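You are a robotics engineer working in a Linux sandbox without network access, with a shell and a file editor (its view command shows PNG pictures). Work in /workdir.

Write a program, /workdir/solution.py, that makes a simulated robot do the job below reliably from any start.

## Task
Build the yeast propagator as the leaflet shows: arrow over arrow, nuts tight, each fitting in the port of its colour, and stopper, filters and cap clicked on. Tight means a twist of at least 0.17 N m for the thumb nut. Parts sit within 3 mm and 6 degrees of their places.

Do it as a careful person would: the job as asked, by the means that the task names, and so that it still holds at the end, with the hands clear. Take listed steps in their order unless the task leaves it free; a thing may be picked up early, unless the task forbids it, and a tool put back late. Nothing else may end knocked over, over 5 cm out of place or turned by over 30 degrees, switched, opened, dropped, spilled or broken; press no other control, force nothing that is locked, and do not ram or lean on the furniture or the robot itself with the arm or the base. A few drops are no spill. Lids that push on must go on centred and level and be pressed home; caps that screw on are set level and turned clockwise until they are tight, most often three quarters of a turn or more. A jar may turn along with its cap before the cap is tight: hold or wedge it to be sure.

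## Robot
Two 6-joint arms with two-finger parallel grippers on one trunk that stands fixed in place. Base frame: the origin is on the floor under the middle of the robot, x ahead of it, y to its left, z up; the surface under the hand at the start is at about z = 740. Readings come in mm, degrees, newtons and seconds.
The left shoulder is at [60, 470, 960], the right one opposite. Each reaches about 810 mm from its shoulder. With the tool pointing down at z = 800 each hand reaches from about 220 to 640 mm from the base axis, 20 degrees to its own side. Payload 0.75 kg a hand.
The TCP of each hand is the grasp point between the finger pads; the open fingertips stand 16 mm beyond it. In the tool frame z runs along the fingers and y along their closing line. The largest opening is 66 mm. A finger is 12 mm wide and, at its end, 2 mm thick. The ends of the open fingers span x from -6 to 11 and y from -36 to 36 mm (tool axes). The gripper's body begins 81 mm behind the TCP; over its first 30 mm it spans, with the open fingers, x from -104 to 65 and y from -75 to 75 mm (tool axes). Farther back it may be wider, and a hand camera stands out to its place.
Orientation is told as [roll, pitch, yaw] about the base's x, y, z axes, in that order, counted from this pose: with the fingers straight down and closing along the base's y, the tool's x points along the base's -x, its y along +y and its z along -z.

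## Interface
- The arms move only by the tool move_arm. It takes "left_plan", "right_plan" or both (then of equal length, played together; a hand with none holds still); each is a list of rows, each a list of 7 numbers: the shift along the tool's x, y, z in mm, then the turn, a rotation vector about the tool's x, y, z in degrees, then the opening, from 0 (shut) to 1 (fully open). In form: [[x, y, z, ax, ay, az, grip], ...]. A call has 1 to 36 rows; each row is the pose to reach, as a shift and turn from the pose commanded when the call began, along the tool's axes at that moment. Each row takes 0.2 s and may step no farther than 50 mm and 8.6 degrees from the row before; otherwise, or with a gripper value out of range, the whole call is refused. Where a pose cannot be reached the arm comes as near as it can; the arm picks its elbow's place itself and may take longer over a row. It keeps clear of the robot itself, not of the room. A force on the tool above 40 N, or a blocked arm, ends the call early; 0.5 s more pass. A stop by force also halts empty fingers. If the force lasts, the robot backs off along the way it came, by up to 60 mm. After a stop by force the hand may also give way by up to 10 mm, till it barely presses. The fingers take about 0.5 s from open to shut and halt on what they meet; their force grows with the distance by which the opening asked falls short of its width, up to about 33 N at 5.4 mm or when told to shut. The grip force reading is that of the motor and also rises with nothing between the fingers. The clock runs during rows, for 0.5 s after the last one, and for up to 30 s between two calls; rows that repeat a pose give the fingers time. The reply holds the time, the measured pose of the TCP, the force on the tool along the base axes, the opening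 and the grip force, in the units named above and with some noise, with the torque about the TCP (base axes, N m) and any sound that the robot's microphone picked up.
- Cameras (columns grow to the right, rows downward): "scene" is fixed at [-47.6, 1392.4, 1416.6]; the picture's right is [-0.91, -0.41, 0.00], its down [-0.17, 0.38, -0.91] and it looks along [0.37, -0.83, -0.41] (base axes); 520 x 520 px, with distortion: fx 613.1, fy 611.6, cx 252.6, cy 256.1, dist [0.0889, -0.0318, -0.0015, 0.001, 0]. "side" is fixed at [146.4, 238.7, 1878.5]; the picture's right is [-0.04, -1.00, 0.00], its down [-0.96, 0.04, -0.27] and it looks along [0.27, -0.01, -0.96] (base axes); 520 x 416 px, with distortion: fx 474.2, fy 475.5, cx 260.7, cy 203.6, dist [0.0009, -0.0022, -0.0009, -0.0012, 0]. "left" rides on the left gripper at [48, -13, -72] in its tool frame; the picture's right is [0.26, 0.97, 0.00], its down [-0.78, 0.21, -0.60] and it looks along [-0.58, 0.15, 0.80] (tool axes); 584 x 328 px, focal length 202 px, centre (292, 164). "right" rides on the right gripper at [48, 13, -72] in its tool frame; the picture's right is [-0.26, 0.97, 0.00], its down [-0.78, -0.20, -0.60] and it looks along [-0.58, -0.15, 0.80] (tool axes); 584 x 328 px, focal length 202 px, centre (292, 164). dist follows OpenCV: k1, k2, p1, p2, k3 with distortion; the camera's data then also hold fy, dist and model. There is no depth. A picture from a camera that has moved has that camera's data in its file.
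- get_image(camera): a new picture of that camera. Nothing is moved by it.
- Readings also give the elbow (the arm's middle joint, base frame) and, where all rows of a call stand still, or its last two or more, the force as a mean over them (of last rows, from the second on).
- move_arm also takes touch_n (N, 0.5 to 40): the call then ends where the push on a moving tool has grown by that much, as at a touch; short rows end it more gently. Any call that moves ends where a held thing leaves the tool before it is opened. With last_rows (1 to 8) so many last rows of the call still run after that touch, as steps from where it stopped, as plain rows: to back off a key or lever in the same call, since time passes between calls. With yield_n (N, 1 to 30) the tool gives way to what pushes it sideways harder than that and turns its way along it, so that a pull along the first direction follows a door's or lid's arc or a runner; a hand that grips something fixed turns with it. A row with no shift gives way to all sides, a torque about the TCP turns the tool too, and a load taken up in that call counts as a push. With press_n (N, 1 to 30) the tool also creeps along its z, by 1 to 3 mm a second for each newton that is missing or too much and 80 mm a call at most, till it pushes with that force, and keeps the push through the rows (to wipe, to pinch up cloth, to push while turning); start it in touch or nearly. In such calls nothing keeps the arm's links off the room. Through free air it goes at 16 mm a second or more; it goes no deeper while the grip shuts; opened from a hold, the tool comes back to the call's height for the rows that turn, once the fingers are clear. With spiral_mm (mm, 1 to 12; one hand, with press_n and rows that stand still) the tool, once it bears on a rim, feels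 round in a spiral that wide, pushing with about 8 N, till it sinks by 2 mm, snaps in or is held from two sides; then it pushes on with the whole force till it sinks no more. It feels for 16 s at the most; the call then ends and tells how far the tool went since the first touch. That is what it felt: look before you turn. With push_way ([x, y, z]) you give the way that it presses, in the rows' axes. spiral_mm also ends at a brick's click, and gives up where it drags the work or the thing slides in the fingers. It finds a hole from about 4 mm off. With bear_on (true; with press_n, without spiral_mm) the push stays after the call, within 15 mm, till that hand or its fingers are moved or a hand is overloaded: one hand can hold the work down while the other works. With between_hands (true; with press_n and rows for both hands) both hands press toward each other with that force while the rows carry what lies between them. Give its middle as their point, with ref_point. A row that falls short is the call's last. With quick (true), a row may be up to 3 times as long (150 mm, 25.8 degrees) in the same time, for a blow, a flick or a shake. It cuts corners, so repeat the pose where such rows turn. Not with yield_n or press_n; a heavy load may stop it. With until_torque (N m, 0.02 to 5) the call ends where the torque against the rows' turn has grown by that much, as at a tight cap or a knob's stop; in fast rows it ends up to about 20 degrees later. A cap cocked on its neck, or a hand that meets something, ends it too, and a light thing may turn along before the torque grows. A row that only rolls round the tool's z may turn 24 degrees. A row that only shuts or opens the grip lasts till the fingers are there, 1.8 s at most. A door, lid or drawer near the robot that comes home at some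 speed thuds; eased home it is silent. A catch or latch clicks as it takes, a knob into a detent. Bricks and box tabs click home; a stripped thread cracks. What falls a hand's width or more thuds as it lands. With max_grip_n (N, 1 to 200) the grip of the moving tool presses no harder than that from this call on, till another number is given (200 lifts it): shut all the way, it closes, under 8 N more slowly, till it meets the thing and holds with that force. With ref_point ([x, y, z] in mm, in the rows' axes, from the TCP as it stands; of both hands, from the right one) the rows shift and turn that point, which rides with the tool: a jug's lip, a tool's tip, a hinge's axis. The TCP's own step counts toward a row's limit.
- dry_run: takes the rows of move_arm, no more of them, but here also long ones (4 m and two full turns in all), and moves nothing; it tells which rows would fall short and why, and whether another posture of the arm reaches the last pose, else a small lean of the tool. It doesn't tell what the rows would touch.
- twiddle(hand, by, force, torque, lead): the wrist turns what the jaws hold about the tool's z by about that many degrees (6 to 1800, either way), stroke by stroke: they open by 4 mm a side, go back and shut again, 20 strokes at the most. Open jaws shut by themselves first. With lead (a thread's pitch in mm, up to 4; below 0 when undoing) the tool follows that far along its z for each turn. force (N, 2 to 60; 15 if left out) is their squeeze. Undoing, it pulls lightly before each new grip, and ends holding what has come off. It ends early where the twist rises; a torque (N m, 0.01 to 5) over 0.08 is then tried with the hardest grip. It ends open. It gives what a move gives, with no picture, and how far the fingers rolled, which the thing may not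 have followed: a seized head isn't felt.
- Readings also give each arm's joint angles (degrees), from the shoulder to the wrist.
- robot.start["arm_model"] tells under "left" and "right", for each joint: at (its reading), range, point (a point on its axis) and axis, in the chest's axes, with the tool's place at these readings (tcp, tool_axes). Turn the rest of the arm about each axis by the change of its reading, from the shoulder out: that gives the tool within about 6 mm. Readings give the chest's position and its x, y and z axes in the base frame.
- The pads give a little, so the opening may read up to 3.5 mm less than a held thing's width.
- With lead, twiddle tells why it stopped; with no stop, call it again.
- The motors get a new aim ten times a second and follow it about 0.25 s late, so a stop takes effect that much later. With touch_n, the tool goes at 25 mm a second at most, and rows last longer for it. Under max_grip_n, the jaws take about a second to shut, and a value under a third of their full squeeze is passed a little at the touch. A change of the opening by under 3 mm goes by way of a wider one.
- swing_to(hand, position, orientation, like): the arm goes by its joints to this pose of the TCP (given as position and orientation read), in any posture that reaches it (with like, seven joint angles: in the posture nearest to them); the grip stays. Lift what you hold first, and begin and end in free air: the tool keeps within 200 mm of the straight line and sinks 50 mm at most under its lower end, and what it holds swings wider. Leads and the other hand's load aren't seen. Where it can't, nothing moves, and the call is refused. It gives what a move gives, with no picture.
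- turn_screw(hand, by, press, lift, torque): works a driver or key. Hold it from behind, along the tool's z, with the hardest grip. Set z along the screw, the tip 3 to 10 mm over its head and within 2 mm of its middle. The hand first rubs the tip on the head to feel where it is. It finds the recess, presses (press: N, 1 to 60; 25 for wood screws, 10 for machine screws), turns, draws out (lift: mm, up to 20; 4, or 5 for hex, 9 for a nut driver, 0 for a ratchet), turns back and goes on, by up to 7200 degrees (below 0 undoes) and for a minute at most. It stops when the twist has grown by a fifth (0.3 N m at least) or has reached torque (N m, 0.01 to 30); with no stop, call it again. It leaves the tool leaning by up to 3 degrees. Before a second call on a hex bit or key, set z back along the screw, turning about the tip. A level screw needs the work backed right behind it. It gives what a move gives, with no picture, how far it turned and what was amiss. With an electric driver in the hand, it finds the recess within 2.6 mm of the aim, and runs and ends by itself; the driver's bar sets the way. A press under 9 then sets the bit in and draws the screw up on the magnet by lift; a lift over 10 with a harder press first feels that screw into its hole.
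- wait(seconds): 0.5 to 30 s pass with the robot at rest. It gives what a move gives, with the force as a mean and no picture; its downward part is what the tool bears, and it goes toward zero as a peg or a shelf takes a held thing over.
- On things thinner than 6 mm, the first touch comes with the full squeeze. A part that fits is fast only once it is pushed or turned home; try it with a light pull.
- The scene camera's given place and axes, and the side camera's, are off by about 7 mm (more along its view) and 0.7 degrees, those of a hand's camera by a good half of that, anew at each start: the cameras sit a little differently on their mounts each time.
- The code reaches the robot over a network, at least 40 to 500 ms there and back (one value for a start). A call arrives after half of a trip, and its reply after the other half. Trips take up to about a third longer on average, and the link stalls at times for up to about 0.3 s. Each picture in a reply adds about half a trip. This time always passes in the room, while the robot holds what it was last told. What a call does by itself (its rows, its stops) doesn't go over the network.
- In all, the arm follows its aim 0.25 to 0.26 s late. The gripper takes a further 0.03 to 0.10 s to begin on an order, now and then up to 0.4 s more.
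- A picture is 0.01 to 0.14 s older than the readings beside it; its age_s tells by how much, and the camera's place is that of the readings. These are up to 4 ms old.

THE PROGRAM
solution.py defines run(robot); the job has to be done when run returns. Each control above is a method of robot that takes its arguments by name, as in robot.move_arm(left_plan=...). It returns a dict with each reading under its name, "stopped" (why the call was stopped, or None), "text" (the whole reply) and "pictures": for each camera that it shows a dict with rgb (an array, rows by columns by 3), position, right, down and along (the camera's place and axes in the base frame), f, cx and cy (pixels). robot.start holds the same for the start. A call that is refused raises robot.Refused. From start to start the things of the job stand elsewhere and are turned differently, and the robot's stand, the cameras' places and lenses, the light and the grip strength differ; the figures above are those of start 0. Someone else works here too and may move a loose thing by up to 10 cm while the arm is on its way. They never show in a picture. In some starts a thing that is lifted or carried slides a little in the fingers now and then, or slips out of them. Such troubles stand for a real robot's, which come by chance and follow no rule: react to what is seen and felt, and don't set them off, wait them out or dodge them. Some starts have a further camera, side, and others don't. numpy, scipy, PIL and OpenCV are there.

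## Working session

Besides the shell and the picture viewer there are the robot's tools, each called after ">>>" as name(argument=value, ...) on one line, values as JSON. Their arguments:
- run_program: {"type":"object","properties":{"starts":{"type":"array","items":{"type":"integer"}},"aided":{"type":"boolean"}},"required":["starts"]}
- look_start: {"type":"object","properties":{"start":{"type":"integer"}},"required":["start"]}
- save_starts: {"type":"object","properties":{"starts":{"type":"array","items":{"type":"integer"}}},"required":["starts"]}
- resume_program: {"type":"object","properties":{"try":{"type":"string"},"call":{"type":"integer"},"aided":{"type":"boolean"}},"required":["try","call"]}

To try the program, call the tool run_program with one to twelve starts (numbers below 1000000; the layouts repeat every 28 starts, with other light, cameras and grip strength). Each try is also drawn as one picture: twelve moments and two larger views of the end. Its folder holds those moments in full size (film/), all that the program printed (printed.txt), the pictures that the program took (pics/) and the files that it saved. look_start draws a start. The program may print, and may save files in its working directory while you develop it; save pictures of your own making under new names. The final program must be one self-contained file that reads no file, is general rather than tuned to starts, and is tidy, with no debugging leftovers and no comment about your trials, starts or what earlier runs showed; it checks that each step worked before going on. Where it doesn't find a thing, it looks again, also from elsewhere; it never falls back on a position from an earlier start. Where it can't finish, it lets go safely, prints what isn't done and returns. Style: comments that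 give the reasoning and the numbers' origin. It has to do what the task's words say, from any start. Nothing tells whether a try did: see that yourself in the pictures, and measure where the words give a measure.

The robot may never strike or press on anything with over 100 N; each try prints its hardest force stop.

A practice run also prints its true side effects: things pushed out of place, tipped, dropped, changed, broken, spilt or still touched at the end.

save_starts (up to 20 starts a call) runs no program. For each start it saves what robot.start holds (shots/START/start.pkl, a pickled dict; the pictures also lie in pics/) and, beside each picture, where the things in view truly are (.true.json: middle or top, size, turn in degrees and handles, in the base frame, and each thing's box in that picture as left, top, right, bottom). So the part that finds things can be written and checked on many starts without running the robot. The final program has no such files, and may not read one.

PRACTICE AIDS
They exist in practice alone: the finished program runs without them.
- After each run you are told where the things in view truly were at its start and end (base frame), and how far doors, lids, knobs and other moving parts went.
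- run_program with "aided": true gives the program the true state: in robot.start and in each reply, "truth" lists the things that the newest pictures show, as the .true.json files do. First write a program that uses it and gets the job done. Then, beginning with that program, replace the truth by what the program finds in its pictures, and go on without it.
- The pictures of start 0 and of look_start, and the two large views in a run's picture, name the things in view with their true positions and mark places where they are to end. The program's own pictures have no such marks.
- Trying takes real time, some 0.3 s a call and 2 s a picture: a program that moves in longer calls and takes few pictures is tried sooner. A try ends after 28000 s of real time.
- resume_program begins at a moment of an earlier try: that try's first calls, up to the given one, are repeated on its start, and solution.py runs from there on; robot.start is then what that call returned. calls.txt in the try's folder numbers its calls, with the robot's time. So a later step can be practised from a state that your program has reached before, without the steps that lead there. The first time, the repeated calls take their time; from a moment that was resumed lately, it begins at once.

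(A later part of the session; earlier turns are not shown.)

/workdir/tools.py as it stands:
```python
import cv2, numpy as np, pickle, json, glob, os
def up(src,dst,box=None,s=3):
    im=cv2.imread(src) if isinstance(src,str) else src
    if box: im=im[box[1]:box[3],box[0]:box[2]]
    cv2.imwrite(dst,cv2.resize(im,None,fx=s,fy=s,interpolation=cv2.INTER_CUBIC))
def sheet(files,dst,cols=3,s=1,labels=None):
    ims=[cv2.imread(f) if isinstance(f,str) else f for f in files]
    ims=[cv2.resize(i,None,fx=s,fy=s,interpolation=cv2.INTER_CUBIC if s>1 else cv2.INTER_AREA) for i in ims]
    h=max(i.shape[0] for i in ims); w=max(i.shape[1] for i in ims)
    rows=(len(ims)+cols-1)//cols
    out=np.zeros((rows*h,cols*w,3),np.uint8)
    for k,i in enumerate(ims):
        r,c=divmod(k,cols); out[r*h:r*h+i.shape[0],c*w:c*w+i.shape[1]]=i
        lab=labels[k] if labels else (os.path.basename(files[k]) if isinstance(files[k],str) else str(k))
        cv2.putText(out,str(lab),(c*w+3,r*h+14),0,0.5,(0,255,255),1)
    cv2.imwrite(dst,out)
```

```bash
cd /workdir; cat > lay.py <<'E'
import json,glob,pickle,numpy as np
def things(i):
    out={}
    for f in glob.glob(f'shots/{i}/pics/*.true.json'):
        for t in json.load(open(f))['things']:
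            out[(t['name'],tuple(t['centre']))]=t
    return list(out.values())
if __name__=='__main__':
  for i in range(28):
    T=things(i); d=pickle.load(open(f'shots/{i}/start.pkl','rb'))
    s=f"{i:2d} {'side' if 'side' in d['pictures'] else '    '} "
    for n in ['propagator stand','culture vessel','baffle cage','vessel gasket','head plate','acidity probe','exhaust condenser','impeller','thumb nut']:
        s+=n.split()[-1][:4]+':'+' '.join(f"({t['centre'][0]:.0f},{t['centre'][1]:.0f},{t['yaw']:.0f})" for t in T if t['name']==n)+' '
    print(s, 'z',T[0]['foot_top_z'][0], set(t['name'] for t in T)-set(t['name'] for t in things(0)))
  for i in range(28):
    d=pickle.load(open(f'shots/{i}/start.pkl','rb'))
    p=d['pictures']
    print(i,d['left_position'],d['right_position'],p['scene']['position'],p['scene']['rgb'].shape,p['scene']['f'],p['left']['f'],p['right']['f'],p['left']['rgb'].shape,'dist' in p['left'], p['side']['position'] if 'side' in p else None)
E
python3 lay.py
```

```text
 0 side stan:(506,259,-90) vess:(353,445,-90) cage:(323,101,-88) gask:(344,644,-73) plat:(559,513,-85) prob:(573,93,-77) cond:(625,-131,-77) impe:(338,-29,-86) (332,-107,-102) nut:(422,12,7) (422,-76,-9) (501,-220,8)  z 740.0 set()
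 1 side stan:(532,326,-86) vess:(370,542,-95) cage:(330,179,-79) gask:(372,726,-85) plat:(559,592,-91) prob:(630,150,-100) cond:(588,-76,-100) impe:(316,64,-91) (308,-6,-91) nut:(397,54,1) (509,38,-10) (352,-68,24)  z 740.0 set()
 2 side stan:(524,157,-88) vess:(342,353,-88) cage:(314,64,-91) gask:(331,564,-83) plat:(552,470,-86) prob:(606,-65,-71) cond:(680,-283,-71) impe:(329,-150,-124) (315,-254,-78) nut:(280,-58,-1) (342,-58,-21) (414,-185,22)  z 740.0 set()
 3 side stan:(526,255,-90) vess:(354,458,-95) cage:(316,182,-91) gask:(343,645,-84) plat:(554,522,-89) prob:(551,26,-60) cond:(664,-175,-60) impe:(402,47,-61) (308,-56,-92) nut:(293,84,31) (430,-59,7) (400,-197,11)  z 740.0 set()
 4 side stan:(490,250,-90) vess:(347,458,-85) cage:(347,80,-90) gask:(341,664,-85) plat:(537,556,-91) prob:(564,88,-86) cond:(582,-141,-86) impe:(298,-30,-113) (280,-135,-90) nut:(394,-45,-2) (337,-105,23) (396,-135,-29)  z 740.0 set()
 5 side stan:(527,230,-86) vess:(347,458,-97) cage:(333,118,-80) gask:(331,650,-91) plat:(548,535,-93) prob:(607,70,-95) cond:(586,-159,-95) impe:(285,-53,-98) (332,-165,-79) nut:(367,-36,-38) (418,-10,15) (407,-81,0)  z 740.0 set()
 6 side stan:(537,240,-89) vess:(351,445,-97) cage:(353,87,-90) gask:(357,640,-91) plat:(544,549,-87) prob:(561,73,-73) cond:(630,-146,-73) impe:(287,-39,-84) (302,-148,-55) nut:(386,-23,14) (409,-90,6) (490,-186,7)  z 740.0 set()
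 7 side stan:(490,150,-90) vess:(341,338,-92) cage:(347,-20,-90) gask:(328,544,-91) plat:(547,435,-83) prob:(656,-35,-102) cond:(609,-260,-102) impe:(309,-135,-108) (309,-224,-72) nut:(390,-146,1) (368,-201,17) (353,-290,-31)  z 740.0 set()
 8 side stan:(522,145,-92) vess:(370,364,-90) cage:(335,-11,-93) gask:(354,573,-105) plat:(559,429,-92) prob:(648,-17,-93) cond:(636,-247,-93) impe:(316,-123,-90) (295,-259,-87) nut:(402,-111,-4) (401,-212,-27) (385,-272,18)  z 740.0 set()
 9 side stan:(490,150,-90) vess:(351,351,-93) cage:(316,53,-89) gask:(343,530,-89) plat:(548,422,-86) prob:(609,-2,-86) cond:(624,-231,-86) impe:(321,-130,-85) (317,-200,-92) nut:(312,-59,-8) (413,-105,-21) (428,-173,-18)  z 740.0 set()
10 side stan:(490,150,-90) vess:(339,350,-97) cage:(333,-24,-87) gask:(345,534,-86) plat:(551,380,-97) prob:(652,-50,-105) cond:(593,-272,-105) impe:(295,-165,-89) (320,-272,-95) nut:(382,-125,-8) (513,-180,8) (391,-290,-6)  z 740.0 set()
11 side stan:(535,251,-89) vess:(343,428,-84) cage:(336,129,-81) gask:(335,632,-98) plat:(540,557,-86) prob:(565,78,-76) cond:(620,-145,-76) impe:(330,-49,-100) (330,-152,-65) nut:(403,-15,18) (338,15,-5) (424,-105,-3)  z 740.0 set()
12 side stan:(531,241,-82) vess:(330,423,-91) cage:(330,95,-108) gask:(484,695,-95) plat:(554,485,-97) prob:(614,20,-102) cond:(565,-205,-102) impe:(330,-49,-87) (280,-164,-86) nut:(402,-29,-10) (392,-105,0) (337,-160,-17)  z 740.0 set()
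13 side stan:(490,150,-90) vess:(352,363,-88) cage:(347,-20,-90) gask:(364,577,-92) plat:(554,423,-87) prob:(637,-45,-111) cond:(555,-260,-111) impe:(309,-132,-108) (295,-268,-107) nut:(419,-118,17) (399,-215,-18) (475,-298,38)  z 740.0 set()
14 side stan:(521,253,-90) vess:(336,446,-88) cage:(329,91,-81) gask:(338,612,-92) plat:(550,550,-95) prob:(613,24,-98) cond:(581,-203,-98) impe:(330,-56,-103) (306,-142,-63) nut:(400,-24,11) (407,-103,-17) (485,-198,37)  z 740.0 set()
15 side stan:(462,257,-91) vess:(357,459,-86) cage:(347,80,-90) gask:(354,632,-87) plat:(554,546,-88) prob:(549,80,-77) cond:(600,-144,-77) impe:(292,-45,-88) (324,-124,-96) nut:(399,-42,-17) (392,-107,20) (332,-188,-37)  z 740.0 set()
16 side stan:(482,256,-89) vess:(350,454,-93) cage:(318,74,-88) gask:(344,666,-101) plat:(547,579,-91) prob:(572,39,-82) cond:(605,-188,-82) impe:(335,-43,-83) (328,-115,-94) nut:(398,-20,-8) (424,-67,-4) (424,-201,-37)  z 740.0 set()
17 side stan:(490,250,-90) vess:(348,440,-93) cage:(329,75,-89) gask:(334,623,-98) plat:(559,491,-92) prob:(600,98,-86) cond:(617,-132,-86) impe:(284,-32,-79) (316,-130,-70) nut:(399,-37,23) (432,-148,0) (472,-193,-22)  z 740.0 set()
18 side stan:(500,254,-90) vess:(357,444,-86) cage:(347,80,-90) gask:(347,642,-74) plat:(558,516,-86) prob:(589,22,-93) cond:(575,-207,-93) impe:(292,-54,-76) (324,-176,-125) nut:(405,-34,18) (362,-93,26) (433,-197,-16)  z 740.0 set()
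19 side stan:(490,150,-90) vess:(342,350,-100) cage:(342,-24,-91) gask:(344,533,-108) plat:(548,430,-87) prob:(663,-45,-94) cond:(647,-275,-94) impe:(312,-155,-112) (302,-240,-96) nut:(407,-135,15) (429,-211,-20) (372,-201,5)  z 740.0 set()
20 side stan:(490,250,-90) vess:(371,455,-89) cage:(343,72,-88) gask:(351,630,-89) plat:(556,548,-91) prob:(579,96,-72) cond:(649,-123,-72) impe:(320,-33,-89) (282,-106,-87) nut:(376,-44,3) (339,-108,-18) (410,-121,31)  z 740.0 set()
21 side stan:(515,253,-89) vess:(350,450,-91) cage:(348,71,-92) gask:(329,645,-94) plat:(548,544,-87) prob:(543,42,-84) cond:(569,-186,-84) impe:(301,-52,-85) (307,-141,-60) nut:(425,-49,-7) (407,-118,6) (428,-186,-26)  z 740.0 set()
22 side stan:(526,336,-89) vess:(330,521,-96) cage:(332,223,-87) gask:(336,712,-80) plat:(542,643,-95) prob:(619,158,-101) cond:(577,-68,-101) impe:(297,48,-117) (292,-50,-78) nut:(379,64,10) (307,116,18) (377,-76,14)  z 740.0 set()
23 side stan:(530,243,-96) vess:(323,458,-93) cage:(336,120,-89) gask:(336,651,-100) plat:(559,509,-94) prob:(584,79,-91) cond:(580,-151,-91) impe:(311,-36,-78) (318,-174,-105) nut:(432,-57,-6) (384,2,-13) (377,-94,-27)  z 740.0 set()
24 side stan:(526,242,-91) vess:(334,337,-87) cage:(338,159,-86) gask:(340,610,-104) plat:(557,538,-90) prob:(600,17,-98) cond:(567,-211,-98) impe:(303,14,-114) (304,-136,-116) nut:(377,3,22) (386,-51,39) (380,-130,21)  z 740.0 set()
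25 side stan:(490,150,-90) vess:(335,351,-90) cage:(356,-26,-95) gask:(344,530,-93) plat:(542,479,-95) prob:(590,-55,-78) cond:(637,-280,-78) impe:(336,-156,-90) (315,-244,-110) nut:(424,-141,1) (399,-203,-4) (487,-289,-6)  z 740.0 set()
26 side stan:(530,141,-82) vess:(331,211,-90) cage:(327,-7,-90) gask:(327,448,-95) plat:(553,405,-96) prob:(679,-50,-112) cond:(594,-264,-112) impe:(301,-124,-67) (283,-229,-88) nut:(378,-114,3) (514,-166,-26) (400,-229,-35)  z 740.0 set()
27 side stan:(490,150,-90) vess:(328,360,-91) cage:(317,36,-89) gask:(337,543,-88) plat:(546,451,-95) prob:(652,-63,-99) cond:(614,-290,-99) impe:(314,-147,-111) (285,-239,-86) nut:(297,-60,3) (412,-153,-20) (347,-267,6)  z 740.0 set()
0 [286.2, 209.0, 1124.6] [335.7, -108.2, 1001.7] [ -47.6 1392.4 1416.6] (520, 520, 3) 613.1 201.5 201.5 (328, 584, 3) False [ 146.4  238.7 1878.5]
1 [293.6, 197.9, 1103.2] [348.3, -50.9, 1000.8] [-266.7 -340.2 1158.2] (520, 520, 3) 522.1 201.5 201.5 (328, 584, 3) False [ 205.7  402.  1903.3]
2 [339.7, 96.5, 1002.1] [371.1, -189.7, 1002.7] [-120.8 1347.2 1428.5] (520, 520, 3) 604.6 201.5 201.5 (328, 584, 3) False [  -2.7   38.7 2254.4]
3 [319.3, 151.0, 1064.6] [342.2, -83.3, 1001.8] [ 126.9 1195.3 1167.6] (520, 520, 3) 569.0 201.5 201.5 (328, 584, 3) False [ 194.8  168.4 1925.2]
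4 [313.6, 162.4, 1047.5] [283.4, -53.7, 1057.7] [ 191.  -664.1 1152.4] (520, 520, 3) 396.3 201.5 201.5 (328, 584, 3) False [-158.4  285.8 2180.3]
5 [354.9, 220.4, 1070.6] [262.8, -119.6, 1087.2] [-232.  -431.6 1242.5] (520, 520, 3) 502.1 201.5 201.5 (328, 584, 3) False [ 131.8  307.3 1891.2]
6 [323.2, 141.6, 1002.0] [279.7, -71.0, 1069.4] [ 107.8 -617.  1228.6] (520, 520, 3) 562.6 201.5 201.5 (328, 584, 3) False [ 117.   201.6 1864.4]
7 [326.9, 133.8, 1002.4] [322.6, -142.3, 1002.9] [  52.5 -762.8 1122.6] (520, 520, 3) 607.7 201.5 201.5 (328, 584, 3) False [ -50.1  368.1 2196.8]
8 [277.3, 79.5, 1053.3] [322.9, -142.0, 1002.8] [-304.4 -513.8 1199.2] (520, 520, 3) 525.2 201.5 201.5 (328, 584, 3) False [ 236.9   97.7 1944.1]
9 [337.0, 104.3, 1001.6] [312.1, -165.1, 1046.7] [ 194.7 -737.8 1207.6] (520, 520, 3) 407.7 201.5 201.5 (328, 584, 3) False [  57.8  139.7 1833.4]
10 [281.1, 65.9, 1063.0] [378.7, -174.3, 1002.3] [ 153.3 -758.  1186.9] (520, 520, 3) 597.6 201.5 201.5 (328, 584, 3) False [ 212.8  153.1 1900.5]
11 [366.1, 200.2, 1029.5] [337.5, -99.0, 1001.8] [ -90.  1393.1 1477.4] (520, 520, 3) 659.1 201.5 201.5 (328, 584, 3) False [ 212.   189.1 1916.6]
12 [326.7, 133.9, 1002.0] [277.3, -80.3, 1052.7] [ 159.5 1250.9 1091.6] (520, 520, 3) 609.4 201.5 201.5 (328, 584, 3) False [-135.    48.8 2189.3]
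13 [330.9, 123.2, 1001.9] [365.3, -201.1, 1022.8] [ 174.6 1060.9 1320.2] (520, 520, 3) 523.1 201.5 201.5 (328, 584, 3) False [-1.100e+00  7.050e+01  1.859e+03]
14 [377.9, 176.4, 1002.6] [341.0, -88.6, 1022.7] [  -7.7 1101.5 1145.5] (520, 520, 3) 407.9 201.5 201.5 (328, 584, 3) False [ 235.7  199.9 1916.2]
15 [296.0, 194.4, 1096.1] [326.3, -133.3, 1002.1] [ 104.6 -992.9 1230.8] (520, 520, 3) 701.7 201.5 201.5 (328, 584, 3) False [  37.1  323.6 2202.8]
16 [304.8, 178.8, 1105.4] [344.5, -75.2, 1001.2] [-248.1 -435.6 1278.5] (520, 520, 3) 509.7 201.5 201.5 (328, 584, 3) False [   6.1  305.3 1867.3]
17 [291.1, 200.9, 1104.9] [339.9, -92.1, 1001.3] [  22.3 1480.5 1338.6] (520, 520, 3) 701.7 201.5 201.5 (328, 584, 3) False [ 123.5  290.2 1906.2]
18 [323.0, 143.6, 1039.8] [320.4, -147.4, 1065.7] [-253.2 -458.5 1205.5] (520, 520, 3) 505.3 201.5 201.5 (328, 584, 3) False [ 191.3   13.7 1890.4]
19 [331.3, 121.9, 1001.6] [302.9, -181.1, 1084.1] [  -69.9 -1044.8  1350.5] (520, 520, 3) 694.1 201.5 201.5 (328, 584, 3) False [ 183.7  165.3 1929.3]
20 [309.9, 170.0, 1061.2] [276.1, -83.7, 1054.6] [  208.  -1012.3  1213.3] (520, 520, 3) 701.7 201.5 201.5 (328, 584, 3) False [ 714.3  116.5 1849.1]
21 [318.5, 153.5, 1029.4] [324.8, -136.7, 1040.4] [ 155.  -678.4 1110. ] (520, 520, 3) 422.2 201.5 201.5 (328, 584, 3) False [ -50.   112.5 2191.3]
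22 [398.1, 385.8, 1068.3] [345.0, -70.0, 1001.3] [-284.4 -331.2 1213. ] (520, 520, 3) 537.5 201.5 201.5 (328, 584, 3) False [  23.1  188.2 2220.7]
23 [353.2, 222.3, 1055.0] [279.5, -72.1, 1061.3] [  69.2 -660.  1156.3] (520, 520, 3) 621.5 201.5 201.5 (328, 584, 3) False [  78.3  328.2 2258. ]
24 [325.3, 138.2, 1058.8] [262.1, -121.4, 1074.0] [-274.  -508.7 1231.6] (520, 520, 3) 546.5 201.5 201.5 (328, 584, 3) False [ 136.2  251.8 1948.1]
25 [331.9, 118.7, 1001.6] [313.5, -162.7, 1066.8] [  40.4 -747.  1163. ] (520, 520, 3) 547.1 201.5 201.5 (328, 584, 3) False [  86.9  150.6 1885.5]
26 [341.0, 87.3, 1001.8] [297.9, -190.1, 1108.4] [ 171.5 1034.9 1306.5] (520, 520, 3) 572.4 201.5 201.5 (328, 584, 3) False [ -16.3  171.1 1864.9]
27 [271.4, 99.4, 1061.9] [308.1, -173.2, 1112.5] [  62.3 1013.7 1347.1] (520, 520, 3) 455.6 201.5 201.5 (328, 584, 3) False [-172.5  208.8 2178.7]
```

```bash
cd /workdir; python3 -c "
from tools import *
sheet([f'shots/{i}/pics/000_side.png' for i in range(0,16)],'v/a.png',4,0.95,labels=list(range(16)))
sheet([f'shots/{i}/pics/000_side.png' for i in range(16,28)],'v/b.png',4,0.95,labels=list(range(16,28)))
"
```

```text
(no output)
```

View /workdir/v/a.png

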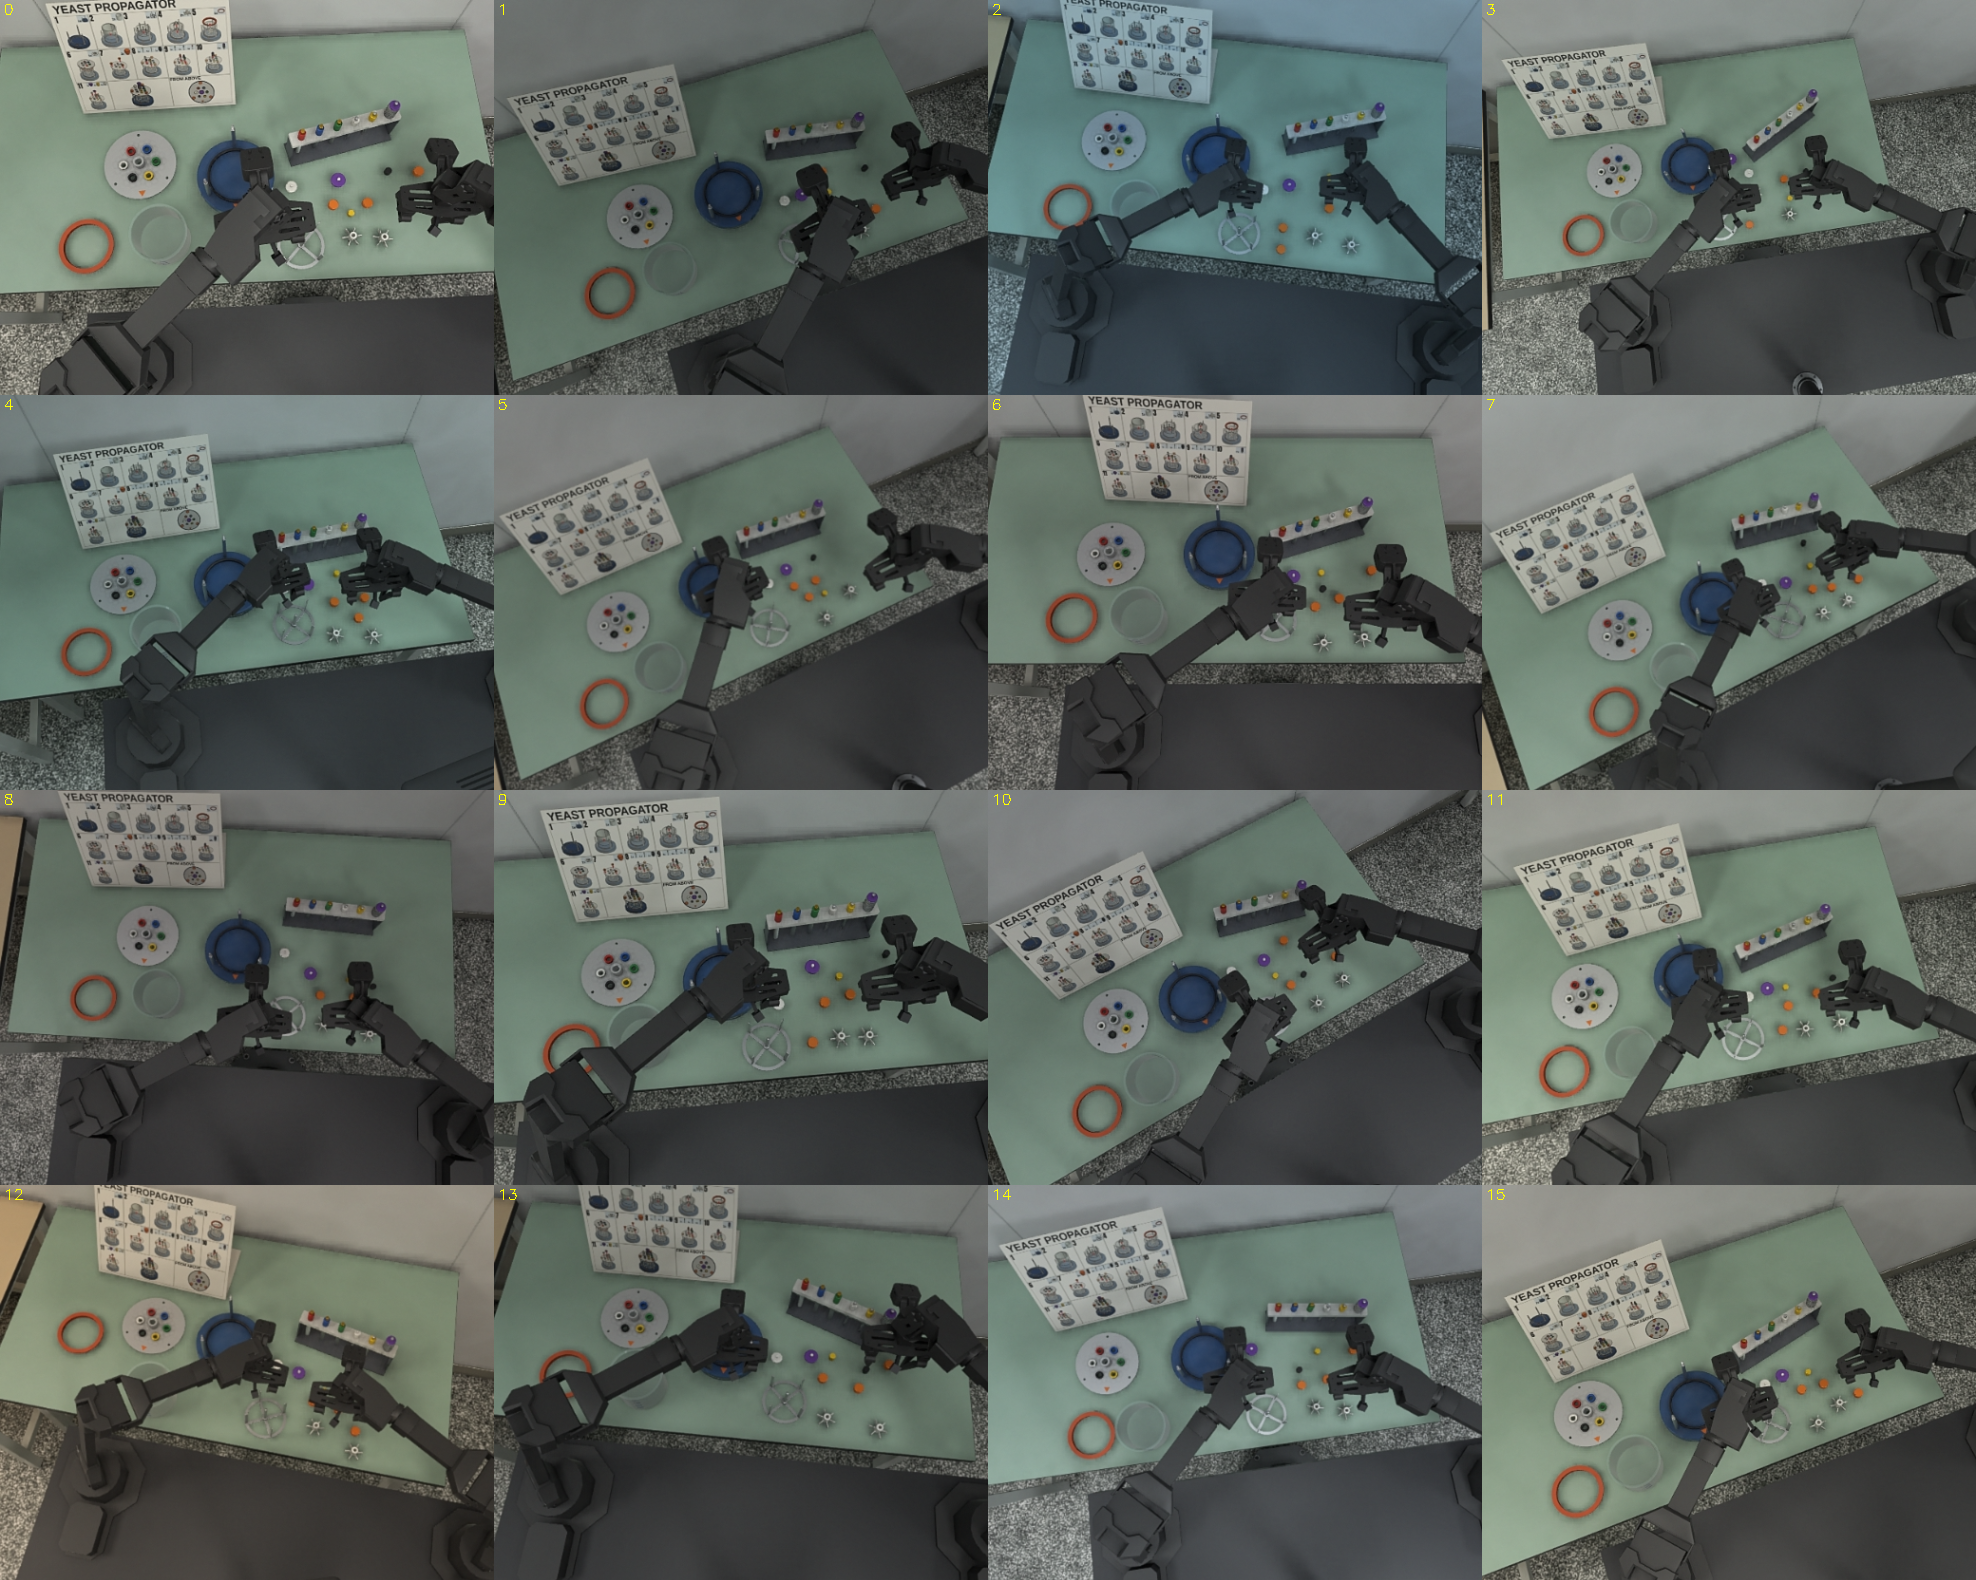

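```bash
cd /workdir; cat > base.py <<'E'
import numpy as np, pickle, time, cv2
from scipy.spatial.transform import Rotation as Ro
R0=np.diag([-1.,1,-1])
def rpy(r,p,y): return Ro.from_euler('xyz',[r,p,y],degrees=True).as_matrix()@R0
def rv(v): return Ro.from_rotvec(v,degrees=True).as_matrix()
def lg(R): return Ro.from_matrix(R).as_rotvec(degrees=True)
class Bot:
    def __init__(s,robot):
        s.r=robot; s.last=robot.start; s.log=[]
        s.cmd={h:[np.array(s.last[h+'_position'],float),rpy(*s.last[h+'_orientation']),1.0] for h in('left','right')}
        s.keep('start',{},robot.start)
    def keep(s,name,kw,o):
        d={k:v for k,v in o.items() if k!='pictures'}
        d['name']=name; d['kw']=kw; d['cmd']={h:[np.array(x) for x in c] for h,c in s.cmd.items()}
        d['pictures']={c:dict(p) for c,p in o.get('pictures',{}).items()} if name in('get_image',) else {}
        s.log.append(d)
    def call(s,name,**kw):
        t=time.time(); o=getattr(s.r,name)(**kw); dt=time.time()-t
        if 'left_position' in o: s.last=o
        s.keep(name,kw,o); s.dt=dt
        return o
    def pose(s,h): return np.array(s.last[h+'_position'],float),rpy(*s.last[h+'_orientation'])
    def go(s,h,p,R=None,g=None,step=30,hold=1,**kw):
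        p0,Ra,g0=s.cmd[h]; p=np.array(p,float); R=Ra if R is None else R; g=g0 if g is None else g
        d=Ra.T@(p-p0); w=lg(Ra.T@R)
        n=int(max(1,np.ceil(np.linalg.norm(d)/step),np.ceil(np.linalg.norm(w)/7)))
        rows=[list(d*k/n)+list(w*k/n)+[g] for k in range(1,n+1)]
        rows+= [rows[-1]]*hold
        s.cmd[h]=[p,R,g]
        o=s.call('move_arm',**{h+'_plan':[[float(x) for x in r] for r in rows]},**kw)
        pm,Rm=s.pose(h)
        print(h,'go',p.round(1),'err',(pm-p).round(1),lg(Rm@R.T).round(1),'F',o[h+'_wrist_force'],o['stopped'],'pics',list(o['pictures']),'dt %.1f'%s.dt,'t',o['t'])
        return o
    def img(s,c):
        o=s.call('get_image',camera=c); print('img',c,len(s.log)-1,'dt %.1f'%s.dt); return o
    def save(s,f='log.pkl'): pickle.dump(s.log,open(f,'wb'))
E
cat base.py > solution.py; cat >> solution.py <<'E'
def run(robot):
    b=Bot(robot)
    o=b.go('left',[330,300,1050]); print(o['text']); print(o.keys())
    o=b.img('left'); print(o['text']); print(o.keys())
    for p,R in [([520,620,1040],rpy(0,-10,0)),([640,620,1000],rpy(0,-20,0)),([640,530,1000],rpy(0,-20,0)),([640,530,920],rpy(0,-20,0)),([640,640,920],rpy(0,-20,0))]:
        b.go('left',p,R); b.img('left')
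    o=b.call('dry_run',left_plan=[[0,0,-100,0,0,0,1],[-900,0,-100,0,0,0,1]]); print(o)
    o=b.call('wait',seconds=0.5); print(o['text'])
    b.save()
E
```

```text
(no output)
```

>>> run_program(starts=[0], aided=true)

```text
start 0: the program ran to its end; ended at 16 s after 14 calls; force stops 0; side effects: none; picture: runs/004_start0/film.png
truly, at the start (base frame, mm): propagator stand middle [506.0, 259.0, 821.0], turned -90.0 degrees; culture vessel middle [353.0, 445.0, 792.0], turned -90.0 degrees; baffle cage middle [323.0, 101.0, 782.0], turned -88.0 degrees; impeller middle [338.0, -29.0, 754.0], turned -86.0 degrees; impeller middle [332.0, -107.0, 754.0], turned -102.0 degrees; vessel gasket middle [344.0, 644.0, 746.0], turned -73.0 degrees; head plate middle [559.0, 513.0, 754.0], turned -85.0 degrees; acidity probe middle [573.0, 93.0, 820.0], turned -77.0 degrees; oxygen probe middle [584.0, 48.0, 820.0], turned -77.0 degrees; temperature probe middle [594.0, 3.0, 820.0], turned -77.0 degrees; air pipe middle [604.0, -42.0, 815.0], turned -77.0 degrees; sample pipe middle [615.0, -87.0, 815.0], turned -77.0 degrees; exhaust condenser middle [625.0, -131.0, 867.0], turned -77.0 degrees; thumb nut middle [422.0, 12.0, 752.0], turned 7.0 degrees; thumb nut middle [422.0, -76.0, 752.0], turned -9.0 degrees; thumb nut middle [501.0, -220.0, 752.0], turned 8.0 degrees
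truly, at the end (base frame, mm): propagator stand middle [506.0, 259.0, 821.0], turned -90.0 degrees; culture vessel middle [353.0, 445.0, 792.0], turned -90.0 degrees; baffle cage middle [323.0, 101.0, 782.0], turned -88.0 degrees; impeller middle [338.0, -29.0, 754.0], turned -86.0 degrees; impeller middle [332.0, -107.0, 754.0], turned -102.0 degrees; vessel gasket middle [344.0, 644.0, 746.0], turned -73.0 degrees; head plate middle [559.0, 513.0, 754.0], turned -85.0 degrees; acidity probe middle [573.0, 93.0, 820.0], turned -77.0 degrees; oxygen probe middle [584.0, 48.0, 820.0], turned -77.0 degrees; temperature probe middle [594.0, 3.0, 820.0], turned -77.0 degrees; air pipe middle [604.0, -42.0, 815.0], turned -77.0 degrees; sample pipe middle [615.0, -87.0, 815.0], turned -77.0 degrees; exhaust condenser middle [625.0, -131.0, 867.0], turned -77.0 degrees; thumb nut middle [422.0, 12.0, 752.0], turned 7.0 degrees; thumb nut middle [422.0, -76.0, 752.0], turned -9.0 degrees; thumb nut middle [501.0, -220.0, 752.0], turned 8.0 degrees
68.0]}, {'name': 'impeller', 'centre': [332.0, -107.0, 754.0], 'size': [50.0, 44.0, 28.0], 'yaw': -102.0, 'tilt': 0, 'foot_top_z': [740.0, 768.0]}, {'name': 'vessel gasket', 'centre': [344.0, 644.0, 746.0], 'size': [138.0, 138.0, 12.0], 'yaw': -73.0, 'tilt': 0, 'foot_top_z': [740.0, 752.0]}, {'name': 'head plate', 'centre': [559.0, 513.0, 754.0], 'size': [192.0, 192.0, 28.0], 'yaw': -85.0, 'tilt': 0, 'foot_top_z': [740.0, 768.0]}, {'name': 'acidity probe', 'centre': [573.0, 93.0, 820.0], 'size': [18.0, 18.0, 135.0], 'yaw': -77.0, 'tilt': 0, 'foot_top_z': [753.0, 888.0]}, {'name': 'oxygen probe', 'centre': [584.0, 48.0, 820.0], 'size': [18.0, 18.0, 135.0], 'yaw': -77.0, 'tilt': 0, 'foot_top_z': [753.0, 888.0]}, {'name': 'temperature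 probe', 'centre': [594.0, 3.0, 820.0], 'size': [18.0, 18.0, 135.0], 'yaw': -77.0, 'tilt': 0, 'foot_top_z': [753.0, 888.0]}, {'name': 'air pipe', 'centre': [604.0, -42.0, 815.0], 'size': [18.0, 18.0, 131.0], 'yaw': -77.0, 'tilt': 0, 'foot_top_z': [750.0, 881.0]}, {'name': 'sample pipe', 'centre': [615.0, -87.0, 815.0], 'size': [18.0, 18.0, 131.0], 'yaw': -77.0, 'tilt': 0, 'foot_top_z': [750.0, 881.0]}, {'name': 'exhaust condenser', 'centre': [625.0, -131.0, 867.0], 'size': [26.0, 26.0, 83.0], 'yaw': -77.0, 'tilt': 0, 'foot_top_z': [826.0, 909.0]}, {'name': 'thumb nut', 'centre': [422.0, 12.0, 752.0], 'size': [25.0, 25.0, 24.0], 'yaw': 7.0, 'tilt': 0, 'foot_top_z': [740.0, 764.0]}, {'name': 'thumb nut', 'centre': [422.0, -76.0, 752.0], 'size': [25.0, 25.0, 24.0], 'yaw': -9.0, 'tilt': 0, 'foot_top_z': [740.0, 764.0]}, {'name': 'thumb nut', 'centre': [501.0, -220.0, 752.0], 'size': [25.0, 25.0, 24.0], 'yaw': 8.0, 'tilt': 0, 'foot_top_z': [740.0, 764.0]}], 'pictures': {}}
t: 15.6
left_position: [637.4, 637.6, 913.0]
left_orientation: [-1.2, -19.5, 0.5]
left_wrist_force: [-8.0, -2.4, -1.1]
left_mean force: [-8.62, -2.65, -0.98]
left_wrist_torque: [0.11, -0.12, 0.03]
left_grip_width: 65.8
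left_grasp_force: 0.0
left_joint angles: [-18.5, 41.2, 0.0, 57.5, 7.8, 63.3, -20.6]
left_elbow: [291.3, 548.9, 1148.8]
right_position: [335.6, -108.1, 1001.7]
right_orientation: [-0.9, 0.4, 0.3]
right_wrist_force: [-0.8, -0.2, -0.2]
right_mean force: [-0.17, -0.58, 0.03]
right_wrist_torque: [0.04, 0.01, -0.02]
right_grip_width: 65.9
right_grasp_force: 0.1
right_joint angles: [52.8, 20.1, 0.0, 73.7, -0.2, 87.2, 52.4]
right_elbow: [156.8, -344.3, 1219.9]
chest position: [-0.1, -0.1, 959.9]
chest axes: [[1.0, 0.0, 0.0], [0.0, 1.0, 0.0], [0.0, 0.0, 1.0]]
```

```bash
cd /workdir; ls -R runs/004_start0 | head -60; cut -c1-400 runs/004_start0/printed.txt | grep -v '^right_\|^chest' | head -70; cat runs/004_start0/calls.txt | cut -c1-200
```

```text
runs/004_start0:
calls.txt
film
film.png
log.pkl
pics
printed.txt
solution.py

runs/004_start0/film:
00_0s.png
01_0s.png
02_6s.png
03_6s.png
04_6s.png
05_6s.png
06_12s.png
07_12s.png
08_12s.png
09_12s.png
10_16s.png
11_16s.png

runs/004_start0/pics:
000_left.json
000_left.png
000_right.json
000_right.png
000_scene.json
000_scene.png
000_side.json
000_side.png
002_left.json
002_left.png
005_left.json
005_left.png
007_left.json
007_left.png
009_left.json
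009_left.png
012_left.json
012_left.png
014_left.json
014_left.png
left go [ 330.  300. 1050.] err [ 1.  -2.2 -1.7] [-0.   0.4  0. ] F [4.5, -3.3, 3.1] None pics [] dt 1.0 t 1.9
t: 1.9
left_position: [331.0, 297.8, 1048.3]
left_orientation: [0.7, 0.9, 0.0]
left_wrist_force: [4.5, -3.3, 3.1]
left_wrist_torque: [0.07, 0.13, 0.02]
left_grip_width: 65.8
left_grasp_force: 0.1
left_joint angles: [32.5, -6.4, 0.0, 99.6, -0.1, 88.0, 32.4]
left_elbow: [81.4, 458.2, 1263.8]
left joints allow a turn about the tool's z of: [200.0, -140.0]
dict_keys(['stopped', 'text', 't', 'left_position', 'left_orientation', 'left_wrist_force', 'left_wrist_torque', 'left_grip_width', 'left_grasp_force', 'left_joint angles', 'left_elbow', 'right_position', 'right_orientation', 'right_wrist_force', 'right_wrist_torque', 'right_grip_width', 'right_grasp_force', 'right_joint angles', 'right_elbow', "left joints allow a turn about the tool's z of", 'ch
img left 2 dt 0.8
taken
dict_keys(['stopped', 'text', 'taken', 'truth', 'pictures'])
left go [ 520.  620. 1040.] err [-1.4 -2.1 -5.2] [-1.1  0.7 -0.1] F [-2.3, -1.8, -0.1] None pics [] dt 1.8 t 5.7
img left 4 dt 1.4
left go [ 640.  620. 1000.] err [-2.7 -0.2 -7.3] [-0.9  0.9  0.1] F [-10.0, -3.1, -2.3] None pics [] dt 1.0 t 8.0
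img left 6 dt 0.7
left go [ 640.  530. 1000.] err [  1.7  -2.3 -19.4] [-1.1  1.9 -0.3] F [12.9, 1.2, 1.9] None pics [] dt 0.9 t 9.9
img left 8 dt 0.7
left go [640. 530. 920.] err [ 0.3 -1.3  0.5] [-0.8  0.1  0. ] F [1.3, -0.3, 1.8] None pics [] dt 0.9 t 11.7
img left 10 dt 1.0
left go [640. 640. 920.] err [-2.8 -2.3 -7.1] [-1.   0.6  0.1] F [-9.2, -3.9, -1.1] None pics [] dt 1.0 t 13.8
img left 12 dt 0.6
{'stopped': None, 'text': 'left hand would fall short: row 2 (row 2: the arm is stretched; short by 854.0 mm and 0.0 degrees; no clear posture reaches the last pose from here)', 'left hand would fall short': 'row 2 (row 2: the arm is stretched; short by 854.0 mm and 0.0 degrees; no clear posture reaches the last pose from here)', 'truth': [{'name': 'propagator stand', 'centre': [506.0, 259.0, 821.
t: 15.6
left_position: [637.4, 637.6, 913.0]
left_orientation: [-1.2, -19.5, 0.5]
left_wrist_force: [-8.0, -2.4, -1.1]
left_mean force: [-8.62, -2.65, -0.98]
left_wrist_torque: [0.11, -0.12, 0.03]
left_grip_width: 65.8
left_grasp_force: 0.0
left_joint angles: [-18.5, 41.2, 0.0, 57.5, 7.8, 63.3, -20.6]
left_elbow: [291.3, 548.9, 1148.8]
1 1.9 s move_arm
2 2.1 s get_image
3 5.7 s move_arm
4 6.0 s get_image
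5 8.0 s move_arm
6 8.2 s get_image
7 9.9 s move_arm
8 10.1 s get_image
9 11.7 s move_arm
10 12.0 s get_image
11 13.8 s move_arm
12 14.0 s get_image
13 14.4 s dry_run
14 15.6 s wait
```

View /workdir/runs/004_start0/film.png

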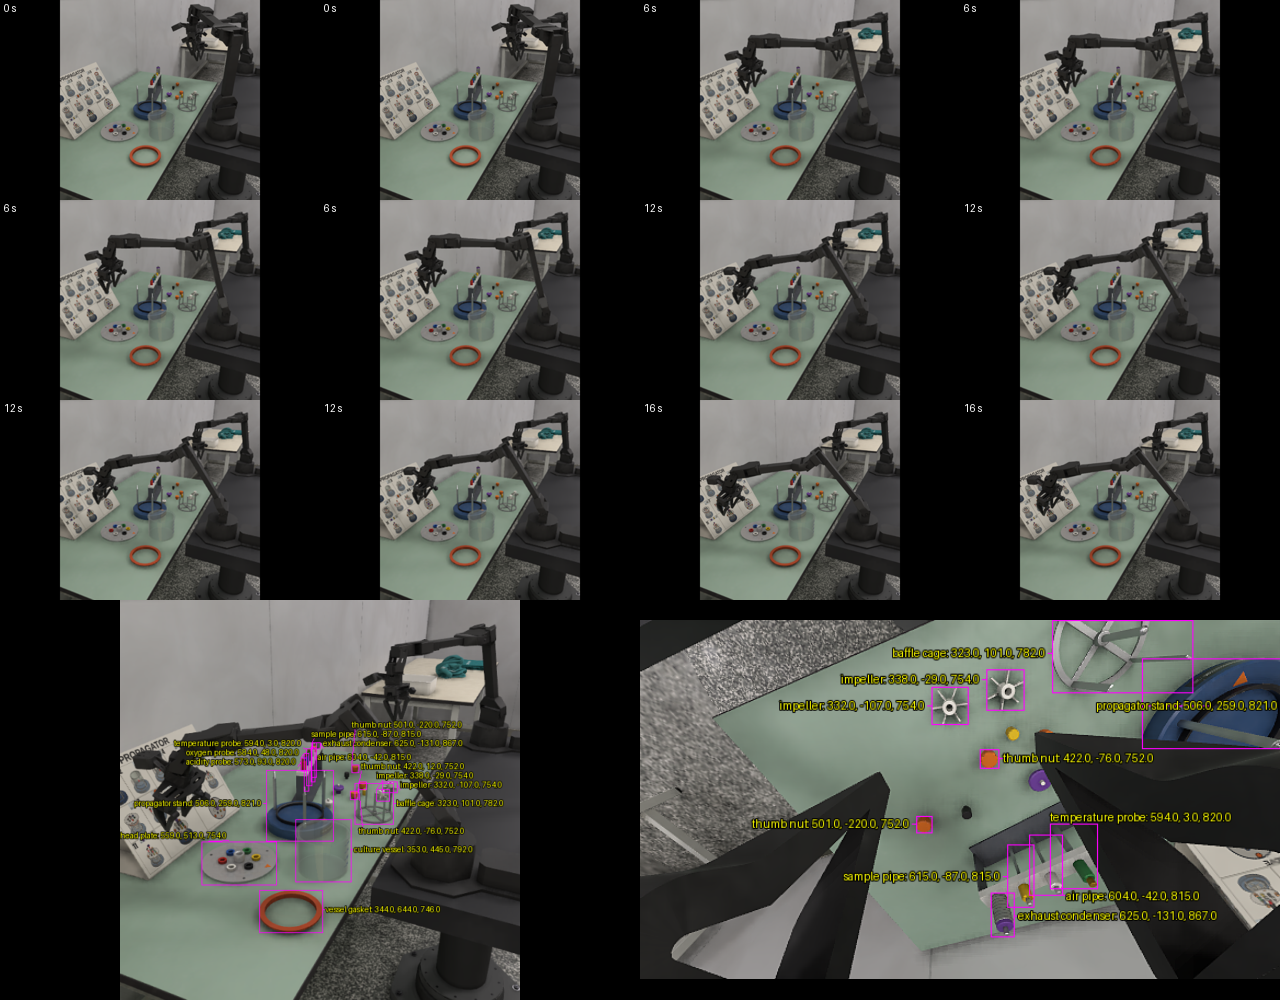

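```bash
cd /workdir; python3 -c "
from tools import *
fs=[f'runs/004_start0/pics/{i:03d}_left.png' for i in (7,9,12,14)]
sheet([cv2.rotate(cv2.imread(f),cv2.ROTATE_180) for f in fs],'v/a.png',2,1.7)
"
```

```text
(no output)
```

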